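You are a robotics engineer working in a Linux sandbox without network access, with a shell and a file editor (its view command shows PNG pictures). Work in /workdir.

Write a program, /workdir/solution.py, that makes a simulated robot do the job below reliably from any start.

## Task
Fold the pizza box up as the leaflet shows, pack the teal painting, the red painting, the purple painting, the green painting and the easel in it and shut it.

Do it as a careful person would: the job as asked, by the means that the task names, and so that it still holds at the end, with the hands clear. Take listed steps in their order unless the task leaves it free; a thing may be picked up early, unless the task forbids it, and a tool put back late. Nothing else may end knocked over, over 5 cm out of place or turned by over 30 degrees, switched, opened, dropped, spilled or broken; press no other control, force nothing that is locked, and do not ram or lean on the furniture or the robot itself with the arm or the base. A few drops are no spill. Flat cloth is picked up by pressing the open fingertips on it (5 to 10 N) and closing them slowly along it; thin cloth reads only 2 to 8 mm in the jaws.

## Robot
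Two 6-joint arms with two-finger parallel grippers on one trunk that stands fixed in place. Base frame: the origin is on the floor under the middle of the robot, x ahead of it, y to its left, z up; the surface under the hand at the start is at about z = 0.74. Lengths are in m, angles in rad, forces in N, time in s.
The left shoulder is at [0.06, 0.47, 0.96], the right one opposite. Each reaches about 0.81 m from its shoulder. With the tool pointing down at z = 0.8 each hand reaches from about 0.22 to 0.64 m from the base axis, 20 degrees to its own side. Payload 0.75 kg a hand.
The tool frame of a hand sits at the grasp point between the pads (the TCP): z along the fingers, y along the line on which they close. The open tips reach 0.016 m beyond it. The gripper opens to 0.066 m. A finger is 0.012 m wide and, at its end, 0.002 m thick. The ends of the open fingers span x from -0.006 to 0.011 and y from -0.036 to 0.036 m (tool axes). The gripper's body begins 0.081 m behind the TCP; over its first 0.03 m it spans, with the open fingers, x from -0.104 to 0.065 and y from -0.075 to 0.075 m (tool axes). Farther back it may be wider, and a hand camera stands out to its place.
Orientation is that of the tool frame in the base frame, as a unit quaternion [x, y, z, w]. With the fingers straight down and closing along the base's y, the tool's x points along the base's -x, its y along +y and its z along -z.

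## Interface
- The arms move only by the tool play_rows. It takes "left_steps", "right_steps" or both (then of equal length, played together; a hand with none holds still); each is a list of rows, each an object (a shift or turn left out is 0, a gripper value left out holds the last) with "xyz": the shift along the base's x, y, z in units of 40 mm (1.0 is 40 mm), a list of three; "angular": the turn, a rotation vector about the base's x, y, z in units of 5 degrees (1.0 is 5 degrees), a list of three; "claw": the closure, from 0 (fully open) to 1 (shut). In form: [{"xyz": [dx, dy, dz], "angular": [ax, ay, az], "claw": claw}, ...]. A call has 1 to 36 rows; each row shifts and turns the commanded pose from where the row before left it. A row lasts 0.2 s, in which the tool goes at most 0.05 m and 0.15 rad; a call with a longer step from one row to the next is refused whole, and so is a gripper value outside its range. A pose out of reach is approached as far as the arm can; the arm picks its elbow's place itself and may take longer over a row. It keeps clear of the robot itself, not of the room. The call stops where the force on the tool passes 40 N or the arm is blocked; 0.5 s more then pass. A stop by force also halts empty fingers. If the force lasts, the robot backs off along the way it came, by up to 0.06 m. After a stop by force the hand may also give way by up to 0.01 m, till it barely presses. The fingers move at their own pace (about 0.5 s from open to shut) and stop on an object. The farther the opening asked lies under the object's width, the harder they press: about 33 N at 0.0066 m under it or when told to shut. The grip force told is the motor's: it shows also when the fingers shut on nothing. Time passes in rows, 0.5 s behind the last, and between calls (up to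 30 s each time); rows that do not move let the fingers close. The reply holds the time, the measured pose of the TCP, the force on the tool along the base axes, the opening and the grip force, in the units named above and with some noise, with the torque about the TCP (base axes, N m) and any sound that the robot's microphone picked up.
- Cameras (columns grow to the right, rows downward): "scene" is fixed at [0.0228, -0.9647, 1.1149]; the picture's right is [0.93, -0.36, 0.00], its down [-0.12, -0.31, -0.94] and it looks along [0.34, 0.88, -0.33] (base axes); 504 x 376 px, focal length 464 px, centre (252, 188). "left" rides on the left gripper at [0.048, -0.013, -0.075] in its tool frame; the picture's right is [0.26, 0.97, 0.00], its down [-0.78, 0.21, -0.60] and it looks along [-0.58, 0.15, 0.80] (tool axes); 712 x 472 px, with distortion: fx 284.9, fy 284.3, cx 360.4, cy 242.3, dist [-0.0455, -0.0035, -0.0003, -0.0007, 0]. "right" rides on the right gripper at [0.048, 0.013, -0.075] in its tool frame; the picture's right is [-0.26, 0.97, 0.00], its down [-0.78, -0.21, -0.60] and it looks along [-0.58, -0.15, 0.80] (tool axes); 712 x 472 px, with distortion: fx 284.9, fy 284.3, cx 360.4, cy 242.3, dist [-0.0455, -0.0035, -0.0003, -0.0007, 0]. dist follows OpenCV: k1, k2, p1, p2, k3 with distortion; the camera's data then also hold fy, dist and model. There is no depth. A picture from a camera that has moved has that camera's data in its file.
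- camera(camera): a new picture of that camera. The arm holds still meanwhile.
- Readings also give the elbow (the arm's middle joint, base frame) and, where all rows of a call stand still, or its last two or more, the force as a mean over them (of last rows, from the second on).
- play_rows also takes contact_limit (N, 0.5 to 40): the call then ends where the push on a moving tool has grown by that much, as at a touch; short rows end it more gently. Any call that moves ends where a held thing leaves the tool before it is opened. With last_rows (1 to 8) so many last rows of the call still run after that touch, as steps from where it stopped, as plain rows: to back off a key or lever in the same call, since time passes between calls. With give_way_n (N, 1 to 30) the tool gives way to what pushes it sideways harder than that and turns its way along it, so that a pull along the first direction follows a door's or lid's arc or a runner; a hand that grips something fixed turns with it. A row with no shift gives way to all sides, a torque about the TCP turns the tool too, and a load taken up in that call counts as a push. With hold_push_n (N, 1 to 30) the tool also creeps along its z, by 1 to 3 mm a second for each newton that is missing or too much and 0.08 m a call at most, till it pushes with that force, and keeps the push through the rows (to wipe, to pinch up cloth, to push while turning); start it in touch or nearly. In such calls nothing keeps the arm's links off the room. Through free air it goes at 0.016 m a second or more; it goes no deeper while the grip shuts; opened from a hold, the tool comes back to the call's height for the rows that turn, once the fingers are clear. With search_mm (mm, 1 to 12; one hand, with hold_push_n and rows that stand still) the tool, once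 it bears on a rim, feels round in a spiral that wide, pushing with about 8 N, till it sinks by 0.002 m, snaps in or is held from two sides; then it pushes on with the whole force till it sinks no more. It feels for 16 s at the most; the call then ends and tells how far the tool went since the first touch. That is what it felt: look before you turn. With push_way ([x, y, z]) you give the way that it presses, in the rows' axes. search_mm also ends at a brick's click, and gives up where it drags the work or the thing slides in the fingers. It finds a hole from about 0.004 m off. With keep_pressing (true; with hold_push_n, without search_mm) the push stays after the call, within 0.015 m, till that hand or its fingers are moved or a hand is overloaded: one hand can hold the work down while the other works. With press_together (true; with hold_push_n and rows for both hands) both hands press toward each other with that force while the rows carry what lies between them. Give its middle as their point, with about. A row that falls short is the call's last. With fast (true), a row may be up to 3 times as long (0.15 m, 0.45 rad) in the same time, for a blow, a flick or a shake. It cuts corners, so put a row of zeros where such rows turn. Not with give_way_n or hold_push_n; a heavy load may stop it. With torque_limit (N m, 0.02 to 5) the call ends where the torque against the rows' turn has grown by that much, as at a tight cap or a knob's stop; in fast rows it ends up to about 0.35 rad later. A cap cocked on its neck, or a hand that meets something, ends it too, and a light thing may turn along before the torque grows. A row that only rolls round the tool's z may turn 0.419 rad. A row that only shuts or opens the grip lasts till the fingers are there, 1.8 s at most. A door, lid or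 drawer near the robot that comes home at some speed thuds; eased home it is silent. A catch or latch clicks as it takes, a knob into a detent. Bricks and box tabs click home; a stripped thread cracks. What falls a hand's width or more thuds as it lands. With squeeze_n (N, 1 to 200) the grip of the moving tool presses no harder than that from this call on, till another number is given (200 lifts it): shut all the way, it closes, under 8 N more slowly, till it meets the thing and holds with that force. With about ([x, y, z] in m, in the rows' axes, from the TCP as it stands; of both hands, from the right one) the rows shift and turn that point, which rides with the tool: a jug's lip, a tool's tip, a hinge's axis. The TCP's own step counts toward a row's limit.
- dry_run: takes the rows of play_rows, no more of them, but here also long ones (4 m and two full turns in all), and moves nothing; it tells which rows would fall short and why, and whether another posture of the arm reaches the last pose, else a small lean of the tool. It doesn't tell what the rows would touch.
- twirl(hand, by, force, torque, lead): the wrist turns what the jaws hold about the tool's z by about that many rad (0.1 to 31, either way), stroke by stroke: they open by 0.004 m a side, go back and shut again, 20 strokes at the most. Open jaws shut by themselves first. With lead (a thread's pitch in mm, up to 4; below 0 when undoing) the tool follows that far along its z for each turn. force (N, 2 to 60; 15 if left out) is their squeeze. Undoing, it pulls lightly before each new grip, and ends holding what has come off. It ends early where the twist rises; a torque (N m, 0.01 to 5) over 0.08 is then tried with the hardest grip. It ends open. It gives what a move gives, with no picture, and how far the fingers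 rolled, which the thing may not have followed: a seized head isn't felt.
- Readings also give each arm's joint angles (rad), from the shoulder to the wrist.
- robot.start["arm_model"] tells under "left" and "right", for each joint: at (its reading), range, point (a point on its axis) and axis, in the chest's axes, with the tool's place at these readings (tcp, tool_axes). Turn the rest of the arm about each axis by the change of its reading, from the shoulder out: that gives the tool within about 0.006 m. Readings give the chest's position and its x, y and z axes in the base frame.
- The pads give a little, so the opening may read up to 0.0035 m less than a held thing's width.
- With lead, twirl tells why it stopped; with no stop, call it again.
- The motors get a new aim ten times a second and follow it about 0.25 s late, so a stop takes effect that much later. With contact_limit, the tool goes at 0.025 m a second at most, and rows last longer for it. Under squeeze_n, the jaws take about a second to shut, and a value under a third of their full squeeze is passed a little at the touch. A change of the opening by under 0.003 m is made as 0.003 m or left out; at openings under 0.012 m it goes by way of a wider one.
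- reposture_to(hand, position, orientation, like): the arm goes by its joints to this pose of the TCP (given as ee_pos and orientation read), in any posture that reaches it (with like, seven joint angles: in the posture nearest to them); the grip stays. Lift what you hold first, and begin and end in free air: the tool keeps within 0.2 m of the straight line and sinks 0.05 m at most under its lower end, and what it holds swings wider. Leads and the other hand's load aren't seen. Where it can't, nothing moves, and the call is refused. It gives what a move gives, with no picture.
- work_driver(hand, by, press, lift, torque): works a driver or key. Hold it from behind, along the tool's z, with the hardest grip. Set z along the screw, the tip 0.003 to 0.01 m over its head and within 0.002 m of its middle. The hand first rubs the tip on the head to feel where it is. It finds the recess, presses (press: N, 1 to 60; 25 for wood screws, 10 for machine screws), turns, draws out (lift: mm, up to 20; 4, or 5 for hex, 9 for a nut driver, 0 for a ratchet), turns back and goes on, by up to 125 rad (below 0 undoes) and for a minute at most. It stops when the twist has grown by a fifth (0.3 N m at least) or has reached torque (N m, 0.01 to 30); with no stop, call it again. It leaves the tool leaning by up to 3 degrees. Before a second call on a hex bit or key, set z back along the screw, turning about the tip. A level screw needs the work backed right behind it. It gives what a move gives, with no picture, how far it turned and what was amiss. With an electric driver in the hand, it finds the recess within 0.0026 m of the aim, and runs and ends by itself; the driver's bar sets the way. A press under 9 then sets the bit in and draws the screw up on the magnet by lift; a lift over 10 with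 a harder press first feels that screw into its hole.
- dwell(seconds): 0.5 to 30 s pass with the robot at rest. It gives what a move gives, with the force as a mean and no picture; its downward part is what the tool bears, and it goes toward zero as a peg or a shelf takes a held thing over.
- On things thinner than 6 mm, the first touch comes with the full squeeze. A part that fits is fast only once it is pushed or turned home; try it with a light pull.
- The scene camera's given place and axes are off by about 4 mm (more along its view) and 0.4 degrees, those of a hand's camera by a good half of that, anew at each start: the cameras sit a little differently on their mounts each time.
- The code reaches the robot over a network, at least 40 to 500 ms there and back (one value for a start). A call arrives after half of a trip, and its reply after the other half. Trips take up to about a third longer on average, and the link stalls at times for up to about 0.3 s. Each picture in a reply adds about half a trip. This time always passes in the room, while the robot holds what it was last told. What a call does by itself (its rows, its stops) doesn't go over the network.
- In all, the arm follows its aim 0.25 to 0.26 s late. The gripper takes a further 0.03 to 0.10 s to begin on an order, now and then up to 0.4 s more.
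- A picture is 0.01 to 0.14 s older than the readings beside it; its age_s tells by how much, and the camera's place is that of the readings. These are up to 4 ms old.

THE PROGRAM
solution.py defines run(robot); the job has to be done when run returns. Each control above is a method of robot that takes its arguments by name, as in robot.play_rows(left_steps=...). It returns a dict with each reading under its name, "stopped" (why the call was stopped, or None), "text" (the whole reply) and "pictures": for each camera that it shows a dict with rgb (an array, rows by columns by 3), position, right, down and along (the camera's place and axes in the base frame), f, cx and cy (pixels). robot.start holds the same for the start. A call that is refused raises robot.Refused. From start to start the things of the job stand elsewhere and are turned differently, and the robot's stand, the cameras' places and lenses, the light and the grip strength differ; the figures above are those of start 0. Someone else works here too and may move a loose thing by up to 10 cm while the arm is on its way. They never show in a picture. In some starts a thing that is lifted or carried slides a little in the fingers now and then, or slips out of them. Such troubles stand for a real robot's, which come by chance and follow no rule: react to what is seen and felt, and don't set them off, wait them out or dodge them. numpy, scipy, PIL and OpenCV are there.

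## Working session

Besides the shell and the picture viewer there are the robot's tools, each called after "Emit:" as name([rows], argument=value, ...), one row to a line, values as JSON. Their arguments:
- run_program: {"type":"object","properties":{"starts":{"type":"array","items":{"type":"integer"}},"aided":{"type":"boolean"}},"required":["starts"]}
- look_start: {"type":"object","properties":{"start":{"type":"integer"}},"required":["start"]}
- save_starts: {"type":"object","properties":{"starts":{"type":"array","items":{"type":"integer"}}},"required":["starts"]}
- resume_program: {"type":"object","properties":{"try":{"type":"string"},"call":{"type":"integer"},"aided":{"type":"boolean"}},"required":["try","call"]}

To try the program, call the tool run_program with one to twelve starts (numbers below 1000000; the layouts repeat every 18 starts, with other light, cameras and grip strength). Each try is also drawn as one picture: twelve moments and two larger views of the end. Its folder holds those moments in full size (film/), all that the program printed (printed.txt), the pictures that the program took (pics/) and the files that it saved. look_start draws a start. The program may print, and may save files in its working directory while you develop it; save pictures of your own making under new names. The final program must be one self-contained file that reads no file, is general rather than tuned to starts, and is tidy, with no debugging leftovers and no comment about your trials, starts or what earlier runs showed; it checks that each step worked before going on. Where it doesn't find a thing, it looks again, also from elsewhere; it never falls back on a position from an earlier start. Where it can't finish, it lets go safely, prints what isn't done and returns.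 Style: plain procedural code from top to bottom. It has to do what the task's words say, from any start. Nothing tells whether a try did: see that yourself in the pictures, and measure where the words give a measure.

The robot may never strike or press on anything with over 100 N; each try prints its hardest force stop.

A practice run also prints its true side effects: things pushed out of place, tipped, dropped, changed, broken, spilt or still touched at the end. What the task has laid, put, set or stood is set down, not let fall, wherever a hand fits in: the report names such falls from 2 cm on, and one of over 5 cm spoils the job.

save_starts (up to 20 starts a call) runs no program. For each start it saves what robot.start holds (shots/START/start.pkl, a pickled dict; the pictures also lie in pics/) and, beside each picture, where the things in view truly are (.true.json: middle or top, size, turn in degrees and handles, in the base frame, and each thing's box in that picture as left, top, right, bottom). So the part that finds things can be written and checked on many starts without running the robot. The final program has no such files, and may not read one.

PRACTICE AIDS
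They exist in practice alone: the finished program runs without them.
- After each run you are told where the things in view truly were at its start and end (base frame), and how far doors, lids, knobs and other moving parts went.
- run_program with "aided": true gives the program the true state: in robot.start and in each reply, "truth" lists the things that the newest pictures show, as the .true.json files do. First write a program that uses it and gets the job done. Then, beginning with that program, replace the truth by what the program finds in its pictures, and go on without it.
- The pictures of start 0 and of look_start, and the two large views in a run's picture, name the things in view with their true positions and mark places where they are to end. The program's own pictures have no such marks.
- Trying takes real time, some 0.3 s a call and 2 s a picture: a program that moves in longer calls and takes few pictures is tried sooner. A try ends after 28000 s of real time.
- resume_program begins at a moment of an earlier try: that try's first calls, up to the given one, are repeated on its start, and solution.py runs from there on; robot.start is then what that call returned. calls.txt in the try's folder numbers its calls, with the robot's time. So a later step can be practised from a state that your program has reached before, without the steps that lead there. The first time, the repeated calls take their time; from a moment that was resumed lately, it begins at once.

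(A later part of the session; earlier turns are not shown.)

```bash
cd /workdir && cat src/f_hem.py && cat src/dev.py
```

```text
# ---------------------------------------------------------------- the front wall

def on_inner(front, top, inner, reach):
    """(y, z) in the box frame of a point on the inner wall's outer face, reach from its crease."""
    angles = np.cumsum([front, top, inner])
    return (mm(91.5, 1.5) + WIDTHS["front"] * ray(angles[0]) + WIDTHS["top"] * ray(angles[1]) + reach * ray(angles[2])
            + CARD / 2 * ray(angles[2] - 90))


def from_front(job, hold, tip, opening=0.0, force=(0, 0), lean=42, along=0):
    """The left hand's pose, leaning out over the front wall, with the lower fingertip at (y, z) in the box frame."""
    box_rot = box_frame(job.place)[0]
    return by_finger(in_box(job, along, *(1000 * tip)), across(box_rot[:, 1], EZ, -lean, *hold), hold[0], opening,
                     box_rot @ np.r_[0, force])


def fingertip(job, hand, finger):
    """(y, z) in the box frame of a fingertip's inner edge."""
    pos, rot = true_pose(job.arms[hand])
    box_rot, origin = box_frame(job.place)
    return (box_rot.T @ (pos + tip_lever(rot, finger, job.arms[hand].opening) - origin))[1:]


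def scoop(job):
    """The left hand's way in under the inner wall, and its path from there, on which the lower finger lifts the front wall."""
    def point(folds, force, clear=0.0):
        way = ray(sum(folds) + 90)
        return from_front(job, (1, 0), on_inner(*folds, 0.027) - clear * way, JAW, force * way, 50, -40)

    top, inner = job.folds["top"], job.folds["inner"]
    under, out = point((0, top, inner), 0, 0.004), box_frame(job.place)[0][:, 1]
    way = [pose(under.pos + ahead * out + up * EZ, under.rot, JAW) for ahead, up in ((0.05, 0.06), (0.03, 0.018), (0, 0))]
    stages = np.array([(0, top, inner, 0), (12, top + 18, inner + 5, 2), (70, max(top + 20, 70), inner + 8, 4)])
    return way, [point(stage[:3], stage[3]) for a, b, count in zip(stages, stages[1:], (7, 20)) for stage in np.linspace(a, b, count)]


def lay(job, lean):
    """The left hand's main poses as its upper finger lays the inner wall over the ears, while the lower one
    pushes the front wall upright."""
    def point(y, z, opening, force, pitch):
        return from_front(job, (1, pitch), mm(y, z) + opening * ray(-lean), opening, force, lean, -68)

    wide, narrow = mm(32, 28) / ray(lean)[0]
    return [point(175, 64, wide, (0, 0), 0), point(120, 64, wide, (-3, 0), -4), point(61, 65, wide, (-7, -2), -10),
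            point(65, 50, narrow, (-5, -6), -10), point(65, 46, narrow, (-3, -10), -10)]


def lay_over(job):
    """While the right hand holds the floor down, the left one lays the inner wall over the ears and keeps it there.
    Tells if its upper fingertip has come to rest on that wall."""
    room, lean = roomiest((41, 45, 49), lambda lean: ease_of(job.arms["left"], lay(job, lean)))
    print("scoop", lean, room)
    hold_down(job, "right", [(-10, -35)], 22, (20,))
    if job.folds["front"] < 22:
        way, path = scoop(job)
        swing(job, "left", way[0])
        move(job, "left", *way[1:], step=0.012)
        say2(job, "start", "left")
        play(job, {"left": path}, free=False)
        say2(job, "scooped", "left")
        move(job, "left", from_front(job, (1, 0), mm(150, 66), JAW, lean=50, along=-40),
             from_front(job, (1, 0), mm(215, 62), JAW, lean=50, along=-50), lay(job, lean)[0], step=0.008)
    else:
        swing(job, "left", lay(job, lean)[0])
    say2(job, "back", "left")
    for p in lay(job, lean)[1:]:
        move(job, "left", p, step=0.003, free=False)
        say2(job, "over", "left")
    lift_off(job, "right", 0.09)
    return fingertip(job, "left", -1)[1] > 0.041


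def straddle(job, angle, gap, press, height=0.0):
    """The right hand's pose with one fingertip on the inner wall, which has turned by angle in all, and the other
    finger before the front wall. At first the hand leans away from the left one."""
    lean, pitch, reach = (np.interp(angle, [185, 205, 230], values) for values in ((-12, -3, 10), (20, 20, 8), (0.032, 0.034, 0.036)))
    tip = on_inner(90, 90, angle - 180, reach)
    stand, span = stance(job, "front", 48, 0, (1, pitch)), mm(93, 50) - tip
    stand.tip = in_box(job, 48, *(1000 * tip))
    opening = max(span @ ray(lean) - 0.087 * max(span @ ray(lean + 90), 0), span[0] / ray(lean)[0]) + gap
    return at(stand, lean, opening, press, height=height)


def squeeze_wall(job):
    """The right hand takes the inner wall over from the left, and draws it against the front wall."""
    def turning(first, last, gaps, press):
        return {"right": [straddle(job, angle, np.interp(angle, [first, last - 5], gaps), min(angle - 182, press))
                          for angle in np.r_[np.arange(first, last, 2.5), last, last]]}

    swing(job, "right", straddle(job, 185, 0.02, 0, 0.045))
    move(job, "right", straddle(job, 185, 0.02, 0, 0.008), step=0.012)
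    say2(job, "above")
    play(job, turning(185, 205, (0.018, 0), 8), free=False, squeeze_n=25)
    say2(job, "205")
    print("gap", gap_between(balls_now(job, "left"), balls_now(job, "right")))
    pos, rot = true_pose(job.arms["left"])
    move(job, "left", pose(pos + 0.005 * EZ - 0.004 * rot[:, 2], rot), pose(pos + 0.01 * EZ - 0.09 * rot[:, 2], rot), step=0.012)
    say2(job, "left off")
    for a, b in ((205, 230), (230, 250), (250, 271)):
        play(job, turning(a, b, (-0.002, -0.002), 8), free=False)
        say2(job, "%d" % b)
    play(job, {"right": with_jaws([straddle(job, 270, 0, 8)] * 5, 0)}, free=False, squeeze_n=200)
    say2(job, "shut")
    pos, rot = true_pose(job.arms["right"])
    play(job, {"right": [pose(pos, rot, opening) for opening in (0.014, 0.02, 0.03, 0.045, 0.045)]}, free=False)
    lift_off(job, "right")


def press_tabs(job, along):
    """Presses on the top of the front wall, so that the tabs go into their slots. Tells if a click was heard."""
    def point(height, force=0):
        rot = box_frame(job.place)[0] @ deg(EY, -15) @ deg(EZ, 90) @ DOWN
        return by_finger(in_box(job, along, 86, 52) + height * EZ, rot, 0, 0.0, -force * EZ)

    swing(job, "right", point(0.04))
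    move(job, "right", point(0.006), step=0.012)
    settle(job, "right", point(0.006))
    heard = False
    for force in (10, 19, 26):
        done = move(job, "right", point(0, force), step=0.004, free=False)
        say2(job, "tabs %d" % force)
        heard |= "click" in job.reply["text"]
        if not done or job.arms["right"].force[2] > 28:
            break
    lift_off(job, "right", 0.05)
    return heard


def locate_front(job):
    """Measures the box, and whether its front wall stands, has sprung back or still lies."""
    hover = at(stance(job, "front", 0, 0.0, (1, 0)), 0, JAW, height=0.11)
    guesses = [dict(front=90, top=85, inner=95), dict(front=60, top=55, inner=40), dict(front=35, top=35, inner=15),
               dict(front=0, top=30, inner=5)]
    locate(job, hover, guesses, dict(front=10, top=8, inner=8))


def fold_front(job):
    """The front wall up, and its top and the inner wall rolled over the ears until the tabs sit in their slots."""
    if job.folds["top"] < 25:
        raise_flap(job, "top", 0, 31, folding_place(job))
        checkpoint(job, "top")
    if not near_place(job, clear_of_board(job, (0.372, -0.235, 0), 0.18)):
        carry_box(job, clear_of_board(job, (0.372, -0.235, 0), 0.18))
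    locate_flap(job, "top", 0)
    if not lay_over(job):
        raise Failed("the front wall did not come up")
    job.folds.update({"front": 90.0, "top": 65.0, "inner": 30.0})
    squeeze_wall(job)
    job.folds.update({name: 89.5 for name in ("front", "top", "inner", "far side", "near side", "far front ear", "near front ear")})
    park(job, "left")
    locate_front(job)
    if job.folds["front"] < 78:
        raise Failed("the front wall sprang back")
    job.folds.update(front=89.5, top=89.5, inner=90.0)
    if not any(press_tabs(job, along) for along in (0, 50, -50)):
        raise Failed("the tabs did not click into their slots")


# ---------------------------------------------------------------- dev helpers
import pickle, base64, time
np.set_printoptions(suppress=True, precision=1, linewidth=220)
NAMES = {"front wall": "front", "wall top": "top", "inner wall": "inner", "back wall": "back", "lid": "lid", "lid flap": "flap"}
for _a, _b in (("left", "far"), ("right", "near")):
    for _c, _d in (("side", "side"), ("front ear", "front ear"), ("back ear", "back ear"), ("lid wing", "wing")):
        NAMES[_a + " " + _c] = _b + " " + _d
DEV = SimpleNamespace(stops=0, max_stops=1, calls=0, log=[], truth={}, fresh={}, views=[], job=None)

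def note_truth(reply):
    if "truth" in reply:
        DEV.fresh = {t["name"]: t for t in reply["truth"]}
        DEV.truth.update(DEV.fresh)

def true_place():
    b = DEV.truth["pizza box"]
    return np.r_[b["centre"][:2], np.radians(b["yaw"] % 360 - 180)]

def true_folds():
    return {NAMES[n[10:]]: t["now"] for n, t in DEV.fresh.items() if "now" in t}

def tstr():
    if "pizza box" not in DEV.truth: return ""
    b = DEV.truth["pizza box"]
    sh = lambda n: "".join(w[0] for w in n.split()) if " " in n else n
    return "box %.0f %.0f %.0f yaw %.0f tilt %s | " % (*(np.array(b["centre"]) * 1e3), b["yaw"] % 360 - 180, b["tilt"]) + " ".join("%s=%.0f" % (sh(n), v) for n, v in sorted(true_folds().items()) if abs(v) > 0.5)

def wrap(robot):
    def mk(name):
        def call(**kw):
            r = getattr(robot, name)(**kw)
            DEV.calls += 1
            note_truth(r)
            if r.get("stopped"):
                print("  STOP", DEV.calls, r["stopped"][:90]); DEV.stops += "held thing" not in r["stopped"]
                if DEV.stops > DEV.max_stops: raise SystemExit
            for line in r["text"].split("\n"):
                if name != "dry_run" and any(w in line.lower() for w in ("sound","hear","short","click","micro","thud","crack","snap")): print("  TXT", DEV.calls, line[:200])
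            DEV.log.append((DEV.calls, name, {k: v for k, v in r.items() if k not in ("pictures", "text", "truth")},
                            {h: (a.command, a.side.copy(), a.lag.copy()) for h, a in DEV.job.arms.items()} if DEV.job else None))
            return r
        return call
    note_truth(robot.start)
    return SimpleNamespace(start=robot.start, Refused=robot.Refused, **{n: mk(n) for n in ("play_rows", "camera", "dwell", "dry_run", "reposture_to")})

def checkpoint(job, name):
    auto_ck(job)
    print("CHECKPOINT", name, "call", DEV.calls, "t %.0f" % job.reply["time_s"], tstr())

def restore(robot):
    d, DEV.calls, tr = pickle.loads(base64.b64decode(CK))
    DEV.truth = {**tr, **DEV.truth}
    job = SimpleNamespace(**d, robot=robot, matches=[])
    if "left_ee_pos" in robot.start: take_reply(job, robot.start)
    DEV.job = job
    for a in job.arms.values():
        if not hasattr(a, "anchor"): a.aim = a.anchor = None
    return job

DEV.cks = {}
def auto_ck(job):
    DEV.cks[DEV.calls] = pickle.dumps(({k: v for k, v in vars(job).items() if k not in ("robot", "reply", "matches", "views")}, DEV.calls, DEV.truth))
_play = play
def play(job, *a, **k):
    DEV.job = job
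    r = _play(job, *a, **k); auto_ck(job)
    return r

def dump():
    pickle.dump(DEV.cks, open("cks.pkl", "wb"))
    pickle.dump(DEV.log, open("log.pkl", "wb"))
    pickle.dump(DEV.views, open("views.pkl", "wb"))

def tipbox(job, hand):
    p, r = true_pose(job.arms[hand]); R, t = box_frame(job.place)
    return R.T @ (p + TIP * r[:, 2] - t) * 1e3

def say(job, tag, hand="right"):
    a = job.arms[hand]
    print(DEV.calls, tag, "tip", tipbox(job, hand), "op %.1f" % (a.opening * 1e3), "F", box_frame(job.place)[0].T @ a.force, tstr())

_look = look
def look(job, camera):
    v = _look(job, camera); auto_ck(job)
    DEV.views.append(dict(call=DEV.calls, camera=camera, rgb=v.rgb, lens=v.lens, dist=v.dist, pos=v.pos, rot=v.rot, truth=dict(DEV.truth), fresh=list(DEV.fresh),
                          place=getattr(job, "place", None), folds=dict(getattr(job, "folds", {})), hands={h: (*true_pose(a), a.opening) for h, a in job.arms.items()}))
    return v

def relocate_flat(job, h, target=(0,0,0)):
    v = look(job, h); m = match_blank(v, job.place, sure=True)
    def f(x):
        R, t = box_frame(x); return ((project(v, m.local @ R.T + t)[0] - m.target) * m.normals).sum(axis=1)
    job.place = least_squares(f, job.place, x_scale=[1, 1, 5]).x
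def leanof(job,h,out,up):
    r=true_pose(job.arms[h])[1]; return np.degrees(np.arctan2(r[:,2]@out,-r[:,2]@up))
def tips(job,h):
    p, r = true_pose(job.arms[h]); R, t = box_frame(job.place); o=job.arms[h].opening
    return [R.T @ (p + r@[TIP_X,s*o/2,TIP] - t) * 1e3 for s in (-1,1)]
def say2(job,tag,h='right'):
    a=job.arms[h]; t=tips(job,h)
    print(DEV.calls, tag, t[0], t[1], "op %.1f gf %.1f" % (a.opening * 1e3, job.reply[h+'_finger_force']), "F", box_frame(job.place)[0].T @ a.force, tstr().replace('tilt 0 ',''))

def run(robot):
    try: experiment(restore(wrap(robot)) if CK else make_job(wrap(robot)))
    except (Failed, SystemExit) as e: print("FAILED", e)
    finally: dump()

def true_state(job):
    folds = dict(job.folds); folds.update({NAMES[n[10:]]: t["now"] for n, t in DEV.truth.items() if "now" in t})
    seen = [("floor" if n == "pizza box" else NAMES[n[10:]], t["centre"]) for n, t in DEV.fresh.items() if n == "pizza box" or "now" in t]
    names = {n for n, _ in seen} | {"floor"}
    def whole(n): return n == "floor" or (n in names and whole(PANELS[n].parent))
    seen = [(n, c) for n, c in seen if whole(n)]
    def f(x):
        fr = panel_frames(x, folds)
        return np.r_[np.concatenate([(fr[n][0] @ np.r_[(PANELS[n].outline.min(0) + PANELS[n].outline.max(0)) / 2, 0.0015] + fr[n][1])[:2] - c[:2] for n, c in seen] + [[]]), (x - true_place()) * [0.3, 0.3, 0.03]]
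    return least_squares(f, true_place()).x, folds
def set_gauge(job):
    job.gauge = true_state(job)[0], np.array(job.place)
def gauged(job):
    (t0, c0), (t, folds) = job.gauge, true_state(job)
    return np.r_[c0[:2] + turn(EZ, c0[2] - t0[2])[:2, :2] @ (t[:2] - t0[:2]), t[2] + c0[2] - t0[2]], folds
def report(job, tag, fit, free):
    if "pizza box" not in DEV.truth or not hasattr(job, "gauge"):
        print(DEV.calls, tag, fit.place * [1e3, 1e3, 57.3], "n%d s%.2f" % (fit.count, fit.share), {k: round(fit.folds[k]) for k in free or {}}); return
    place, folds = gauged(job); DEV.views[-1]["true"] = place, folds
    print(DEV.calls, tag, "%.0f %.0f y%.0f" % tuple(fit.place * [1e3, 1e3, 57.3]), "err", (fit.place - place) * [1e3, 1e3, 57.3], "n%d s%.2f d%.1f" % (fit.count, fit.share, fit.doubt[:2].max() * 1e3),
          " ".join("%s %.0f/%.0f" % ("".join(w[0] for w in k.split()), fit.folds[k], folds[k]) for k in free or {}))
def say2(job,tag,h='right'):
    a=job.arms[h]; p, r = true_pose(a); R, t = box_frame(gauged(job)[0] if "pizza box" in DEV.truth and hasattr(job, "gauge") else job.place)
    t=[R.T @ (p + r@[TIP_X,s*a.opening/2,TIP] - t) * 1e3 for s in (-1,1)]
    f=lambda v: " ".join("%.0f" % x for x in v[:2]) + " %.1f" % v[2]
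    print(DEV.calls, tag, "[%s][%s] op%.0f gf%.0f F[%.0f %.0f %.0f]" % (f(t[0]), f(t[1]), a.opening * 1e3, job.reply[h+'_finger_force'], *(R.T @ a.force)), tstr().replace('tilt 0 ','').replace('box ',''))
TIP_X=0.004

def tstr():
    if "pizza box" not in DEV.truth: return ""
    b = DEV.truth["pizza box"]; f=dict.fromkeys(CREASES,0); f.update({NAMES[n[10:]]: t["now"] for n, t in DEV.truth.items() if "now" in t})
    return "%.0f %.0f y%.0f t%s | " % (*(np.array(b["centre"][:2]) * 1e3), b["yaw"] % 360 - 180, b["tilt"]) + " ".join(
        k + ",".join("%.0f" % f[n] for n in names) for k, names in (("s",("far side","near side")),("fe",("far front ear","near front ear")),("be",("far back ear","near back ear")),("F",("front","top","inner")),("w",("far wing","near wing","flap")),("L",("back","lid"))) if any(abs(f[n])>0.5 for n in names) and not (k in ("s","fe","F") and f["inner"]>85 and abs(f["top"]-90)<3))

def tell(job,tag,left,right):
    place,f=gauged(job); j=moved(job,place); L=job.arms['left']; Rr=job.arms['right']; R=box_frame(place)[0]
    c=fingertip(j,'left',left[0]); a=f['back']+f['lid']; d=c-on_lid(f['back'],f['lid'],0.174); B=fingertip(j,'right',right[0])
    e=on_lid(f['back'],f['lid'],0.174)+0.0407*ray(180-a-f['flap'])
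    print(DEV.calls,tag,'b%.0f a%.0f f%.0f rho%.0f gap%.1f'%(f['back'],a,f['flap'],1e3*d@ray(180-a-f['flap']),1e3*d@ray(270-a-f['flap'])-1.5),'c',c*1e3,'e',e*1e3,'B',B*1e3,'FL',(R.T@L.force)[1:],'FR',(R.T@Rr.force)[1:],'box',1e3*(place-job.place)[:2],'t',DEV.truth['pizza box']['tilt'])

_print = print
def print(*a, **k):
    if DEV.job is None and __name__ in ("solution",) and not DEV.calls: return _print(*a, **k)
    with open("dev.txt", "a") as f: _print(*a, file=f)
    if a and str(a[0]).startswith(("FAILED", "CHECKPOINT")): _print(*a)
```

```bash
cd /workdir && cat src/e_fold.py
```

```text
# ---------------------------------------------------------------- folding flaps

WIDTHS = {"side": 0.0482, "wing": 0.0392, "flap": 0.0407, "front": 0.0481, "top": 0.0067, "inner": 0.0463}


def ray(angle):
    return np.array([np.cos(np.radians(angle)), np.sin(np.radians(angle))])


def edge_of(job, name):
    """Distance and angle, seen from a flap's crease, of the edge by which the flap is lifted."""
    names = {"top": ("top", "inner"), "front": ("front", "top")}.get(name, (name,))
    angles = np.cumsum([job.folds[part] for part in names])
    edge = sum(WIDTHS[part.split()[-1]] * ray(angle) for part, angle in zip(names, angles))
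    return np.linalg.norm(edge), np.degrees(np.arctan2(edge[1], edge[0]))


def crease_frame(job, name, along):
    """At a point of a crease (along: mm in the flat blank): the point on the card's inner face, the direction
    out toward the panel as if it were not folded, and the parent's inner normal."""
    panel = PANELS[name]
    rot, shift = panel_frames(job.place, job.folds)[panel.parent]
    point = panel.pivot + np.abs(panel.axis) * along / 1000 + [0, 0, CARD / 2]
    return rot @ point + shift, rot @ np.cross(EZ, panel.axis), rot[:, 2]


def across(out, up, lean, sign, pitch=0.0, skew=0.0):
    """Tool rotation with the jaws closing along out (the tool's y times sign), the hand leaning inward by lean
    and along the crease by pitch. skew turns the low corner of the outer fingertip inward."""
    rot = deg(up, -skew * sign * np.sign(pitch)) @ np.column_stack([np.cross(sign * out, -up), sign * out, -up])
    return deg(np.cross(out, up), lean) @ rot @ deg(EY, pitch)


def tip_lever(rot, finger, opening):
    """From the TCP to the inner edge of a fingertip (finger: +1 or -1 along the tool's y), where that is lowest."""
    return rot @ [0.004 - 0.005 * np.clip(rot[2, 0] / 0.1, -1, 1), finger * opening / 2, TIP]


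def by_finger(point, rot, finger, opening, force=np.zeros(3)):
    """The pose that puts a fingertip at a point, where it pushes with a force."""
    lever = tip_lever(rot, finger, opening)
    return pose(point - lever, rot, opening, np.r_[force, np.cross(lever, force)])


def bend_for(rest):
    """How far a crease has to be bent to come to rest at an angle."""
    return rest / 0.66 + 11


def jaw_for(width, inset, angle, lean):
    """The opening at which the outer finger holds a flap at an angle, the inner one standing inset from the crease."""
    angle, lean = np.radians([angle, lean])
    edge = np.array([inset + width * np.cos(angle) + CARD / 2 * np.sin(angle),
                     width * np.sin(angle) - CARD / 2 * (1 + np.cos(angle))])
    by_edge = edge @ [np.cos(lean), np.sin(lean)] - 0.087 * max(edge @ [-np.sin(lean), np.cos(lean)], 0)
    if angle - lean < 1:
        return by_edge
    return max(by_edge, (CARD / 2 * (1 + np.cos(angle)) + inset * np.sin(angle)) / np.sin(angle - lean))


def stance(job, name, along, inset, hold):
    """Where the right hand's inner fingertip stands on a flap's parent, the outer one being beyond the flap."""
    crease, out, up = crease_frame(job, name, along)
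    return SimpleNamespace(tip=crease - inset * out, out=out, up=up, hold=hold, trim=0.0, drag=0.0, lean=0.0)


def at(stand, lean, opening, press=0.0, push=0.0, height=0.0, roll=0):
    """The pose in a stance; the hand presses down and pushes inward with the given forces. roll: the lean's trend."""
    force = -(min(press - roll * stand.drag, press + 3, 24) + stand.trim * min(press / 10, 1)) * stand.up - push * stand.out
    height += 0.002 * np.sin(np.radians(max(lean, 0)))     # the fingertip rolls onto its back edge
    return by_finger(stand.tip + height * stand.up, across(stand.out, stand.up, lean, *stand.hold, 4), -stand.hold[0],
                     opening, force)


def anchor(job, stand):
    """Moves the stance to where the inner fingertip has come to stand, and notes the hand's lean."""
    arm = job.arms["right"]
    pos, rot = true_pose(arm)
    slip = pos + tip_lever(rot, -stand.hold[0], arm.opening) - stand.tip
    stand.tip = stand.tip + slip - (slip @ stand.up) * stand.up
    stand.lean = np.degrees(np.arctan2(rot[:, 2] @ stand.out, -rot[:, 2] @ stand.up))


def trim(job, stand, press):
    """Corrects the downward force of a roll by the reading, which has to stay clear of the robot's force stop."""
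    force = job.arms["right"].force
    wanted = min(press - stand.drag, np.sqrt(max(28 ** 2 - force[:2] @ force[:2], 300)))
    stand.trim = np.clip(stand.trim + (0.4 if wanted > force[2] else 0.8) * (wanted - force[2]), -14, 10)


def roomiest(options, room_of):
    """The first option that leaves an arm enough room, or else the one that leaves most: that room and the option."""
    rooms = []
    for option in options:
        rooms.append(room_of(option))
        if rooms[-1] > 0.12:
            break
    return max(rooms), options[int(np.argmax(rooms))]


def best_hold(job, paths_for, pitches=(0, -10, 10, -20, 20, -30, 30), other=None, hand="right"):
    """The way round of the jaws and the least pitch of the hand that leave the arm room, and that room."""
    options = []
    for pitch in pitches:
        for sign in (1, -1):
            room = ease_of(job.arms[hand], paths_for((sign, pitch)), other)
            options.append((min(room, 0.12) - abs(pitch) / 300 + room / 100, (sign, pitch), room))
        if max(options)[2] > 0.12:
            break
    return max(options)[1:]


def with_jaws(path, opening=None, less=0.0):
    """The same poses with another jaw command."""
    return [pose(p.pos, p.rot, max(p.opening - less, 0) if opening is None else opening, p.wrench) for p in path]


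def late_jaws(path):
    """The jaws answer sooner than the arm, so they get their commands a row later."""
    return [pose(p.pos, p.rot, q.opening, p.wrench) for p, q in zip(path + path[-1:], path[:1] + path)]


def press_down(job, stand, lean, opening, press, clear):
    """Sets the inner fingertip on the parent."""
    above, ways = at(stand, lean, opening, height=0.005), [at(stand, lean, opening, height=h) for h in (clear, clear / 2)]
    for way in ways:
        way.pos += min(clear / 6, 0.008) * stand.out
    move(job, "right", *ways, above, step=0.01)
    settle(job, "right", above)
    move(job, "right", at(stand, lean, opening), *[at(stand, lean, opening, press)] * 2, step=0.004, free=False)
    stand.drag = friction_at(job.arms["right"], stand.tip, at(stand, 5, opening), at(stand, 20, opening))[2]


def let_go(job, stand, lean, opening, clear):
    """Lets a flap spring back while the inner fingertip still holds the box down, and lifts the hand off."""
    arm = job.arms["right"]
    for _ in range(2):
        press = 6 if job.reply["stopped"] else 15
        anchor(job, stand)
        start = at(stand, stand.lean, min(arm.opening + 0.003, JAW), press, roll=-1)
        path = [start] + between(start, at(stand, lean, opening, press - 2, roll=-1), 0.0025)
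        if play(job, {"right": late_jaws(path + between(path[-1], at(stand, lean, opening), 0.005))}, free=False):
            break
    pos, rot = true_pose(arm)
    move(job, "right", pose(pos + 0.003 * EZ, rot, arm.opening), pose(pos + clear * unit(EZ - rot[:, 2]), rot, arm.opening),
         step=0.012, squeeze_n=200)


def span_of(width, inset, angle, lean):
    """The opening, and the flap's angle, after a roll to lean if the flap's edge does not slip on the finger."""
    lean, rise = np.radians(lean), width * np.sin(np.radians(angle))
    bend = np.arcsin(min((rise + inset * np.sin(lean)) / width, 0.93))
    return inset * np.cos(lean) + width * np.cos(bend), np.degrees(bend + lean)


def pry_stroke(job, name, along, hold, stages):
    """Lifts a flap that lies flat, or nearly: the outer fingertip takes its edge along by friction.
    stages: (lean, squeeze) of the parts of the roll. Returns how far the flap was bent."""
    arm, (width, angle), lean, press, push = job.arms["right"], edge_of(job, name), -3.0, 24, 4
    stand = stance(job, name, along, JAW - 0.004 - width * np.cos(np.radians(angle)), hold)
    press_down(job, stand, lean, JAW, 8, width * np.sin(np.radians(angle)) + 0.012)
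    stand.tip = stand.tip - 0.003 * stand.out
    play(job, {"right": with_jaws([at(stand, lean, JAW - 0.005, 8, 3)] * 4, JAW - 0.007)}, free=False, squeeze_n=8)
    anchor(job, stand)
    for share in (0.6, 0.85, 1):
        play(job, {"right": with_jaws([at(stand, lean, arm.opening, share * press, share * push)] * 2, JAW - 0.007)}, free=False)
        stand.trim -= max(arm.force[2] - share * press - 1, 0)
    inset, bent = arm.opening - width * np.cos(np.radians(angle)), angle
    for end, squeeze in stages:
        path = [at(stand, k, span_of(width, inset, angle, k + 3)[0], press, push, roll=min((k + 3) / 2, 1))
                for k in np.r_[lean, lean, np.arange(lean, end, 1.0 if end < 15 else 1.4), end, end, end]]
        done = play(job, {"right": with_jaws(path, less=0.014)}, free=False, squeeze_n=squeeze)
        if not done or arm.opening < path[-1].opening - 0.011:
            say2(job, "slip %d" % end)
            break
        trim(job, stand, 28)
        lean, bent = end, span_of(width, arm.opening - width * np.cos(np.radians(angle)), angle, end + 3)[1]
    else:
        path = [at(stand, k, arm.opening, 16, 2, roll=-1) for k in np.linspace(lean, lean / 3, 6)]
        play(job, {"right": with_jaws(path, arm.opening - 0.004)}, free=False, squeeze_n=6)
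    let_go(job, stand, lean / 3, JAW, 0.045)
    return bent


def lift_stroke(job, name, along, hold):
    """One fingertip presses on the parent, the other finger lies against the flap's edge, and the hand rolls inward."""
    arm, (width, angle), lean, press = job.arms["right"], edge_of(job, name), 40, 18
    rise, inset = width * np.sin(np.radians(angle)), min(JAW - 0.005 - jaw_for(width, 0, angle, 0), 0.024)
    opening = min(jaw_for(width, inset, angle, 0) + 0.005, JAW)
    stand = stance(job, name, along, inset, hold)
    press_down(job, stand, -1, opening, press - 3, rise + 0.012)
    play(job, {"right": with_jaws([at(stand, -1, opening - 0.004, press, 2)] * 5, opening - 0.012)}, free=False, squeeze_n=6)
    inset = arm.opening - width * np.cos(np.radians(angle))
    path = [at(stand, k, span_of(width, inset, angle, k)[0], press, 3, roll=np.clip(k / 2, 0, 1))
            for k in np.r_[-1, np.arange(0, lean + 1, 2.5)]]
    path = [pose(p.pos, p.rot, p.opening - np.interp(index, [5, 12], [0.006, 0.003]), p.wrench) for index, p in enumerate(path)]
    play(job, {"right": path}, free=False, squeeze_n=10)
    say2(job, "lift %.0f" % (path[-1].opening * 1e3))
    let_go(job, stand, lean - 15, min(max(inset + width + 0.002, arm.opening + 0.004), JAW), 0.05)


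def hook_stroke(job, name, along, hold, goal, wait=0):
    """With one fingertip on the parent, the other pulls the standing flap over to the goal angle."""
    (width, angle), lean, press = edge_of(job, name), 42, 18
    inset = min(JAW - 0.005 - jaw_for(width, 0, angle, 0), width + 0.002)
    opening = min(jaw_for(width, inset, angle, 0) + 0.005, JAW)
    stand = stance(job, name, along, inset, hold)
    press_down(job, stand, 0, opening, press, width + 0.012)
    stages = [(lean * min(1.3 * t, 1), angle + t * (goal - angle), t < 0.8) for t in np.linspace(0, 1, 25)[1:]]
    path = [at(stand, k, min(jaw_for(width, inset, bent, k), opening), press, roll=roll) for k, bent, roll in stages]
    play(job, {"right": late_jaws(path)}, free=False)
    while wait > 0:
        take_reply(job, job.robot.dwell(seconds=min(wait, 30)))
        wait -= 30
    say2(job, "hook %.0f op %.1f" % (goal, path[-1].opening * 1e3))
    let_go(job, stand, 15, min(jaw_for(width, inset, 68, 15), JAW), 0.06)


def roll_hold(job, name, along, inset, lean, opening, **options):
    """best_hold for a stroke that rolls the hand to a lean."""
    def trial(hold):
        stand = stance(job, name, along, inset, hold)
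        return [at(stand, 0, JAW, height=0.08), at(stand, -4, JAW), at(stand, lean, opening)]

    return best_hold(job, trial, **options)


def next_stroke(job, name, along, tries, goal):
    """The hold and the stroke that suit the angle at which a flap rests. tries: strokes that did not move it."""
    (width, angle), firm = edge_of(job, name), 0.55 / edge_of(job, name)[0] * (1, 1.2, 0.85, 1.35)[tries % 4]
    if angle < 3.5:
        for count in (5, 4):
            stages = ((0.5, 0.75 * firm), (7, firm), (14, firm), (22, 0.88 * firm), (31, 0.7 * firm))[:count]
            hold, room = roll_hold(job, name, along, 0.062 - width, stages[-1][0], 0.056, pitches=(0,))
            if room > 0:
                break
        return hold, room, lambda: pry_stroke(job, name, along, hold, stages)
    if angle < 18:
        hold, room = roll_hold(job, name, along, 0.062 - width, 32, 0.054)
        stages = (2, 0.6 * firm), (11, 0.8 * firm), (21, 0.7 * firm), (32, 0.55 * firm)
        return hold, room, lambda: pry_stroke(job, name, along, hold, stages)
    if angle < 42:
        hold, room = roll_hold(job, name, along, 0.02, 40, 0.045)
        return hold, room, lambda: lift_stroke(job, name, along, hold)
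    hold, room = roll_hold(job, name, along, width - 0.005, 42, 0.02)
    return hold, room, lambda: hook_stroke(job, name, along, hold, goal, 4)


def moved(job, place, **folds):
    """The job as it would be with the box at another place, or folded otherwise."""
    return SimpleNamespace(**{**vars(job), "place": np.array(place, float), "folds": {**job.folds, **folds}})


def flap_room(job, name, along):
    """The arm's room in the worst of the strokes that raise a flap."""
    return min(next_stroke(moved(job, job.place, **{name: angle}), name, along, 0, 0)[1] for angle in (0, 10, 30, 60))


def locate_flap(job, name, along):
    """Measures the box and the angle of a flap from above the place of the next stroke."""
    hover = at(stance(job, name, along, 0.012, next_stroke(job, name, along, 0, 0)[0]), 0, JAW, height=0.09)
    loose = {side: 2.0 for side in ("far side", "near side") if job.folds[side] > 45 and job.folds["front"] < 45}
    locate(job, hover, [{name: angle} for angle in ((3, 15, 30) if name == "top" else (5, 30, 55, 85))], {**loose, name: 25})
    return edge_of(job, name)[1]


def raise_flap(job, name, along, target, home=None):
    """Lifts a flap in strokes, and over-bends it, until it rests at the target angle.
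    home: where to carry the box if the arm has no room."""
    goal, last, tries, hooks = bend_for(target) + 12, -9, 0, 0
    for _ in range(16):
        angle = locate_flap(job, name, along)
        if angle > target - 4 - 2 * max(hooks - 1, 0) and (hooks or target < 60):
            return
        hold, room, stroke = next_stroke(job, name, along, tries, goal)
        if room < 0.02 and home is not None and np.abs((job.place - home) / [0.008, 0.02, 0.05]).max() > 1:
            carry_box(job, home)
            continue
        tries = tries + 1 if angle < last + 2 else 0
        goal += min(target - angle, 4) / 0.66 if hooks else 0
        hold, room, stroke = next_stroke(job, name, along, tries, goal)
        print("--", name, hold, round(room, 2))
        if room < -0.1 or tries > 5:
            break
        last, hooks = angle, hooks + (angle >= 42)
        swing(job, "right", at(stance(job, name, along, 0.012, hold), 0, JAW, height=0.09))
        stroke()
    raise Failed("the %s could not be folded up" % name)


def on_panel(job, name, along, angle, reach, hold, opening, press=0.0):
    """The pose with the jaws on either face of a flap at an angle, the fingertips reach from the crease."""
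    crease, out, up = crease_frame(job, name, along)
    rot = across(out, up, angle - 90, *hold)
    radial = reach * (np.cos(np.radians(angle)) * out + np.sin(np.radians(angle)) * up)
    lever = rot @ [0.004, 0, TIP]
    return pose(crease - up * CARD / 2 + radial - lever, rot, opening, np.r_[-press * EZ, np.cross(lever - radial, -press * EZ)])


def clear_of_board(job, place, front):
    """A place, moved away from the board until the box is clear of it up to the y of front in the box frame."""
    place, rim = np.array(place, float), np.array([(x, y, 0) for x in np.linspace(-0.105, 0.105, 22) for y in (front - 0.05, front)])
    while off_board(job, rim @ box_frame(place)[0].T + box_frame(place)[1]).min() < 0:
        place[1] -= 0.002
    return place


def carry_box(job, place):
    """Takes the box by a standing side wall and slides it to a place (x, y, yaw)."""
    name = "far side" if job.folds["far side"] > 60 else "near side"
    width, angle = edge_of(job, name)[0], np.clip(job.folds[name], 75, 95)
    front = placed(SKIN, stacked_frames(np.zeros(3), job.folds))[:, 1].max() + 0.01
    stops = [moved(job, clear_of_board(job, job.place + t * (place - job.place), front)) for t in (0.25, 0.5, 0.75)] + [moved(job, place)]

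    def grip(stop, hold, opening, reach=width - 0.02):
        return on_panel(stop, name, -20, angle, reach, hold, opening)

    hold, room = best_hold(job, lambda hold: [grip(job, hold, 0, width + 0.02)] + [grip(stop, hold, 0) for stop in [job] + stops])
    for _ in range(3):
        locate(job, grip(job, hold, JAW, width + 0.045))
        swing(job, "right", grip(job, hold, JAW, width + 0.045))
        move(job, "right", grip(job, hold, 0.05, width + 0.015), grip(job, hold, 0.045), step=0.012)
        play(job, {"right": [grip(job, hold, 0.0)] * 8}, free=False, squeeze_n=25)
        held = job.arms["right"].opening > 0.001
        if held:
            move(job, "right", *[grip(stop, hold, 0.0) for stop in stops], step=0.01, free=False)
            job.place = np.array(place, float)
        move(job, "right", grip(job, hold, 0.04), grip(job, hold, 0.04, width + 0.03), step=0.01, squeeze_n=200)
        if held:
            return
    raise Failed("the box could not be taken by its wall")


def hold_down(job, hand, spots, press, tilts, headings=(0,), other=None):
    """Presses the box to the table with the shut fingertips, at the first of the spots (x, y) that leaves the arm room.
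    The hand leans back by one of the tilts, toward its shoulder turned by one of the headings."""
    def point(spot, tilt, heading, height, force=0):
        tip = in_box(job, *spot, 3)
        away = tip - job.arms[hand].points[1]
        rot = deg(EZ, np.degrees(np.arctan2(away[1], away[0])) + heading) @ deg(EY, -tilt) @ DOWN
        return by_finger(tip + height * EZ, rot, 0, 0.0, -force * EZ)

    room, hold = roomiest([(spot, tilt, heading) for tilt in tilts for spot in spots for heading in headings],
                          lambda hold: ease_of(job.arms[hand], [point(*hold, 0.05), point(*hold, 0)], other))
    swing(job, hand, point(*hold, 0.05))
    move(job, hand, point(*hold, 0.005), step=0.012)
    move(job, hand, point(*hold, 0), point(*hold, 0, press), step=0.004, free=False)
    say2(job, "hold %s %.2f" % (hold, room), hand)


def lift_off(job, hand, height=0.08):
    arm = job.arms[hand]
    pos, rot = true_pose(arm)
    move(job, hand, pose(pos + 0.002 * EZ, rot, arm.opening), pose(pos + height * EZ, rot, arm.opening), step=0.012)


def on_ear(job, name, angle, sign, opening, depth):
    """The pose with the jaws on either face of an ear at an angle, the fingertips depth below its upper edge.
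    The hand is upright, and so draws the side wall upright."""
    side, end = (1 if "far" in name else -1), (1 if "front" in name else -1)
    rot, angle = box_frame(job.place)[0], np.radians(angle)
    radial = rot @ [-side * np.sin(angle), end * np.cos(angle), 0]
    tip = in_box(job, side * 97.5, end * 88.2, 47.8) + 0.031 * radial - depth * EZ
    return by_finger(tip, np.column_stack([-sign * radial, sign * np.cross(EZ, radial), -EZ]), 0, opening)


def ear_path(job, name):
    """The way round of the jaws for an ear, and the main poses of its folding."""
    paths = {sign: [on_ear(job, name, 0, sign, 0, -0.04)] + [on_ear(job, name, angle, sign, 0, 0.016) for angle in range(0, 146, 29)]
             for sign in (1, -1)}
    sign = max(paths, key=lambda sign: ease_of(job.arms["right"], paths[sign]))
    return sign, paths[sign]


def fold_ear(job, name, goal):
    """Takes an ear by its faces and turns it in to the goal angle, and back to where it will rest."""
    arm, start, sign = job.arms["right"], job.folds[name], ear_path(job, name)[0]
    swing(job, "right", on_ear(job, name, start, sign, 0.05, -0.04))
    move(job, "right", on_ear(job, name, start, sign, 0.05, 0.016), step=0.012)
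    play(job, {"right": [on_ear(job, name, start, sign, 0.0, 0.016)] * 6}, free=False, squeeze_n=25)
    play(job, {"right": [on_ear(job, name, angle, sign, 0.0, 0.016) for angle in np.r_[np.arange(start, goal, 5), goal, goal]]},
         free=False)
    take_reply(job, job.robot.dwell(seconds=3))
    say2(job, "turned")
    held = arm.opening > 0.001
    play(job, {"right": [on_ear(job, name, angle, sign, 0.0, 0.016) for angle in np.r_[np.arange(goal, 85, -6), 85]]
               + [on_ear(job, name, 83, sign, 0.024, 0.016)] * 3}, free=False, squeeze_n=200)
    move(job, "right", on_ear(job, name, 83, sign, 0.024, -0.04), step=0.012)
    job.folds[name] = 84.0 if held else start


def folding_place(job):
    return clear_of_board(job, (0.398, -0.25, np.radians(-2)), 0.218)


def near_place(job, place):
    return np.abs((job.place - place) / [0.012, 0.015, 0.07]).max() < 1


def fold_sides(job):
    """Both side walls up. The first is folded where the blank lies; by it the box is carried to a better place."""
    first, along = max(((name, along) for along in (0, 40, -40) for name in ("far side", "near side")),
                       key=lambda choice: min(flap_room(job, *choice), 0.15) - abs(choice[1]) / 800)
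    raise_flap(job, first, along, 80)
    if not near_place(job, folding_place(job)):
        carry_box(job, folding_place(job))
    raise_flap(job, "near side" if first == "far side" else "far side", 0, 80, folding_place(job))


def fold_ears(job):
    """All four ears in, while the left hand holds the blank down."""
    place = clear_of_board(job, (0.387, -0.245, np.radians(3)), 0.212)
    for names, spots in ((("far front ear", "far back ear", "near back ear"), [(-50, 176)]),
                         (("near front ear",), [(70, 183), (40, 183)])):
        for _ in range(3):
            todo = [name for name in names if job.folds[name] < 70]
            if not todo:
                break
            overview(job, free={"far side": 2, "near side": 2})
            if not near_place(job, place):
                carry_box(job, place)
                overview(job, free={"far side": 2, "near side": 2})
            park(job, "right")
            hold_down(job, "left", spots, 15, (30, 35, 40, 44), (0, -8, -16, -25),
                      balls_along(job.arms["right"], ear_path(job, todo[0])[1]))
            for name in todo:
                fold_ear(job, name, 145)
            lift_off(job, "left")
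            park(job, "left")
        if any(job.folds[name] < 70 for name in names):
            raise Failed("an ear could not be folded in")
```

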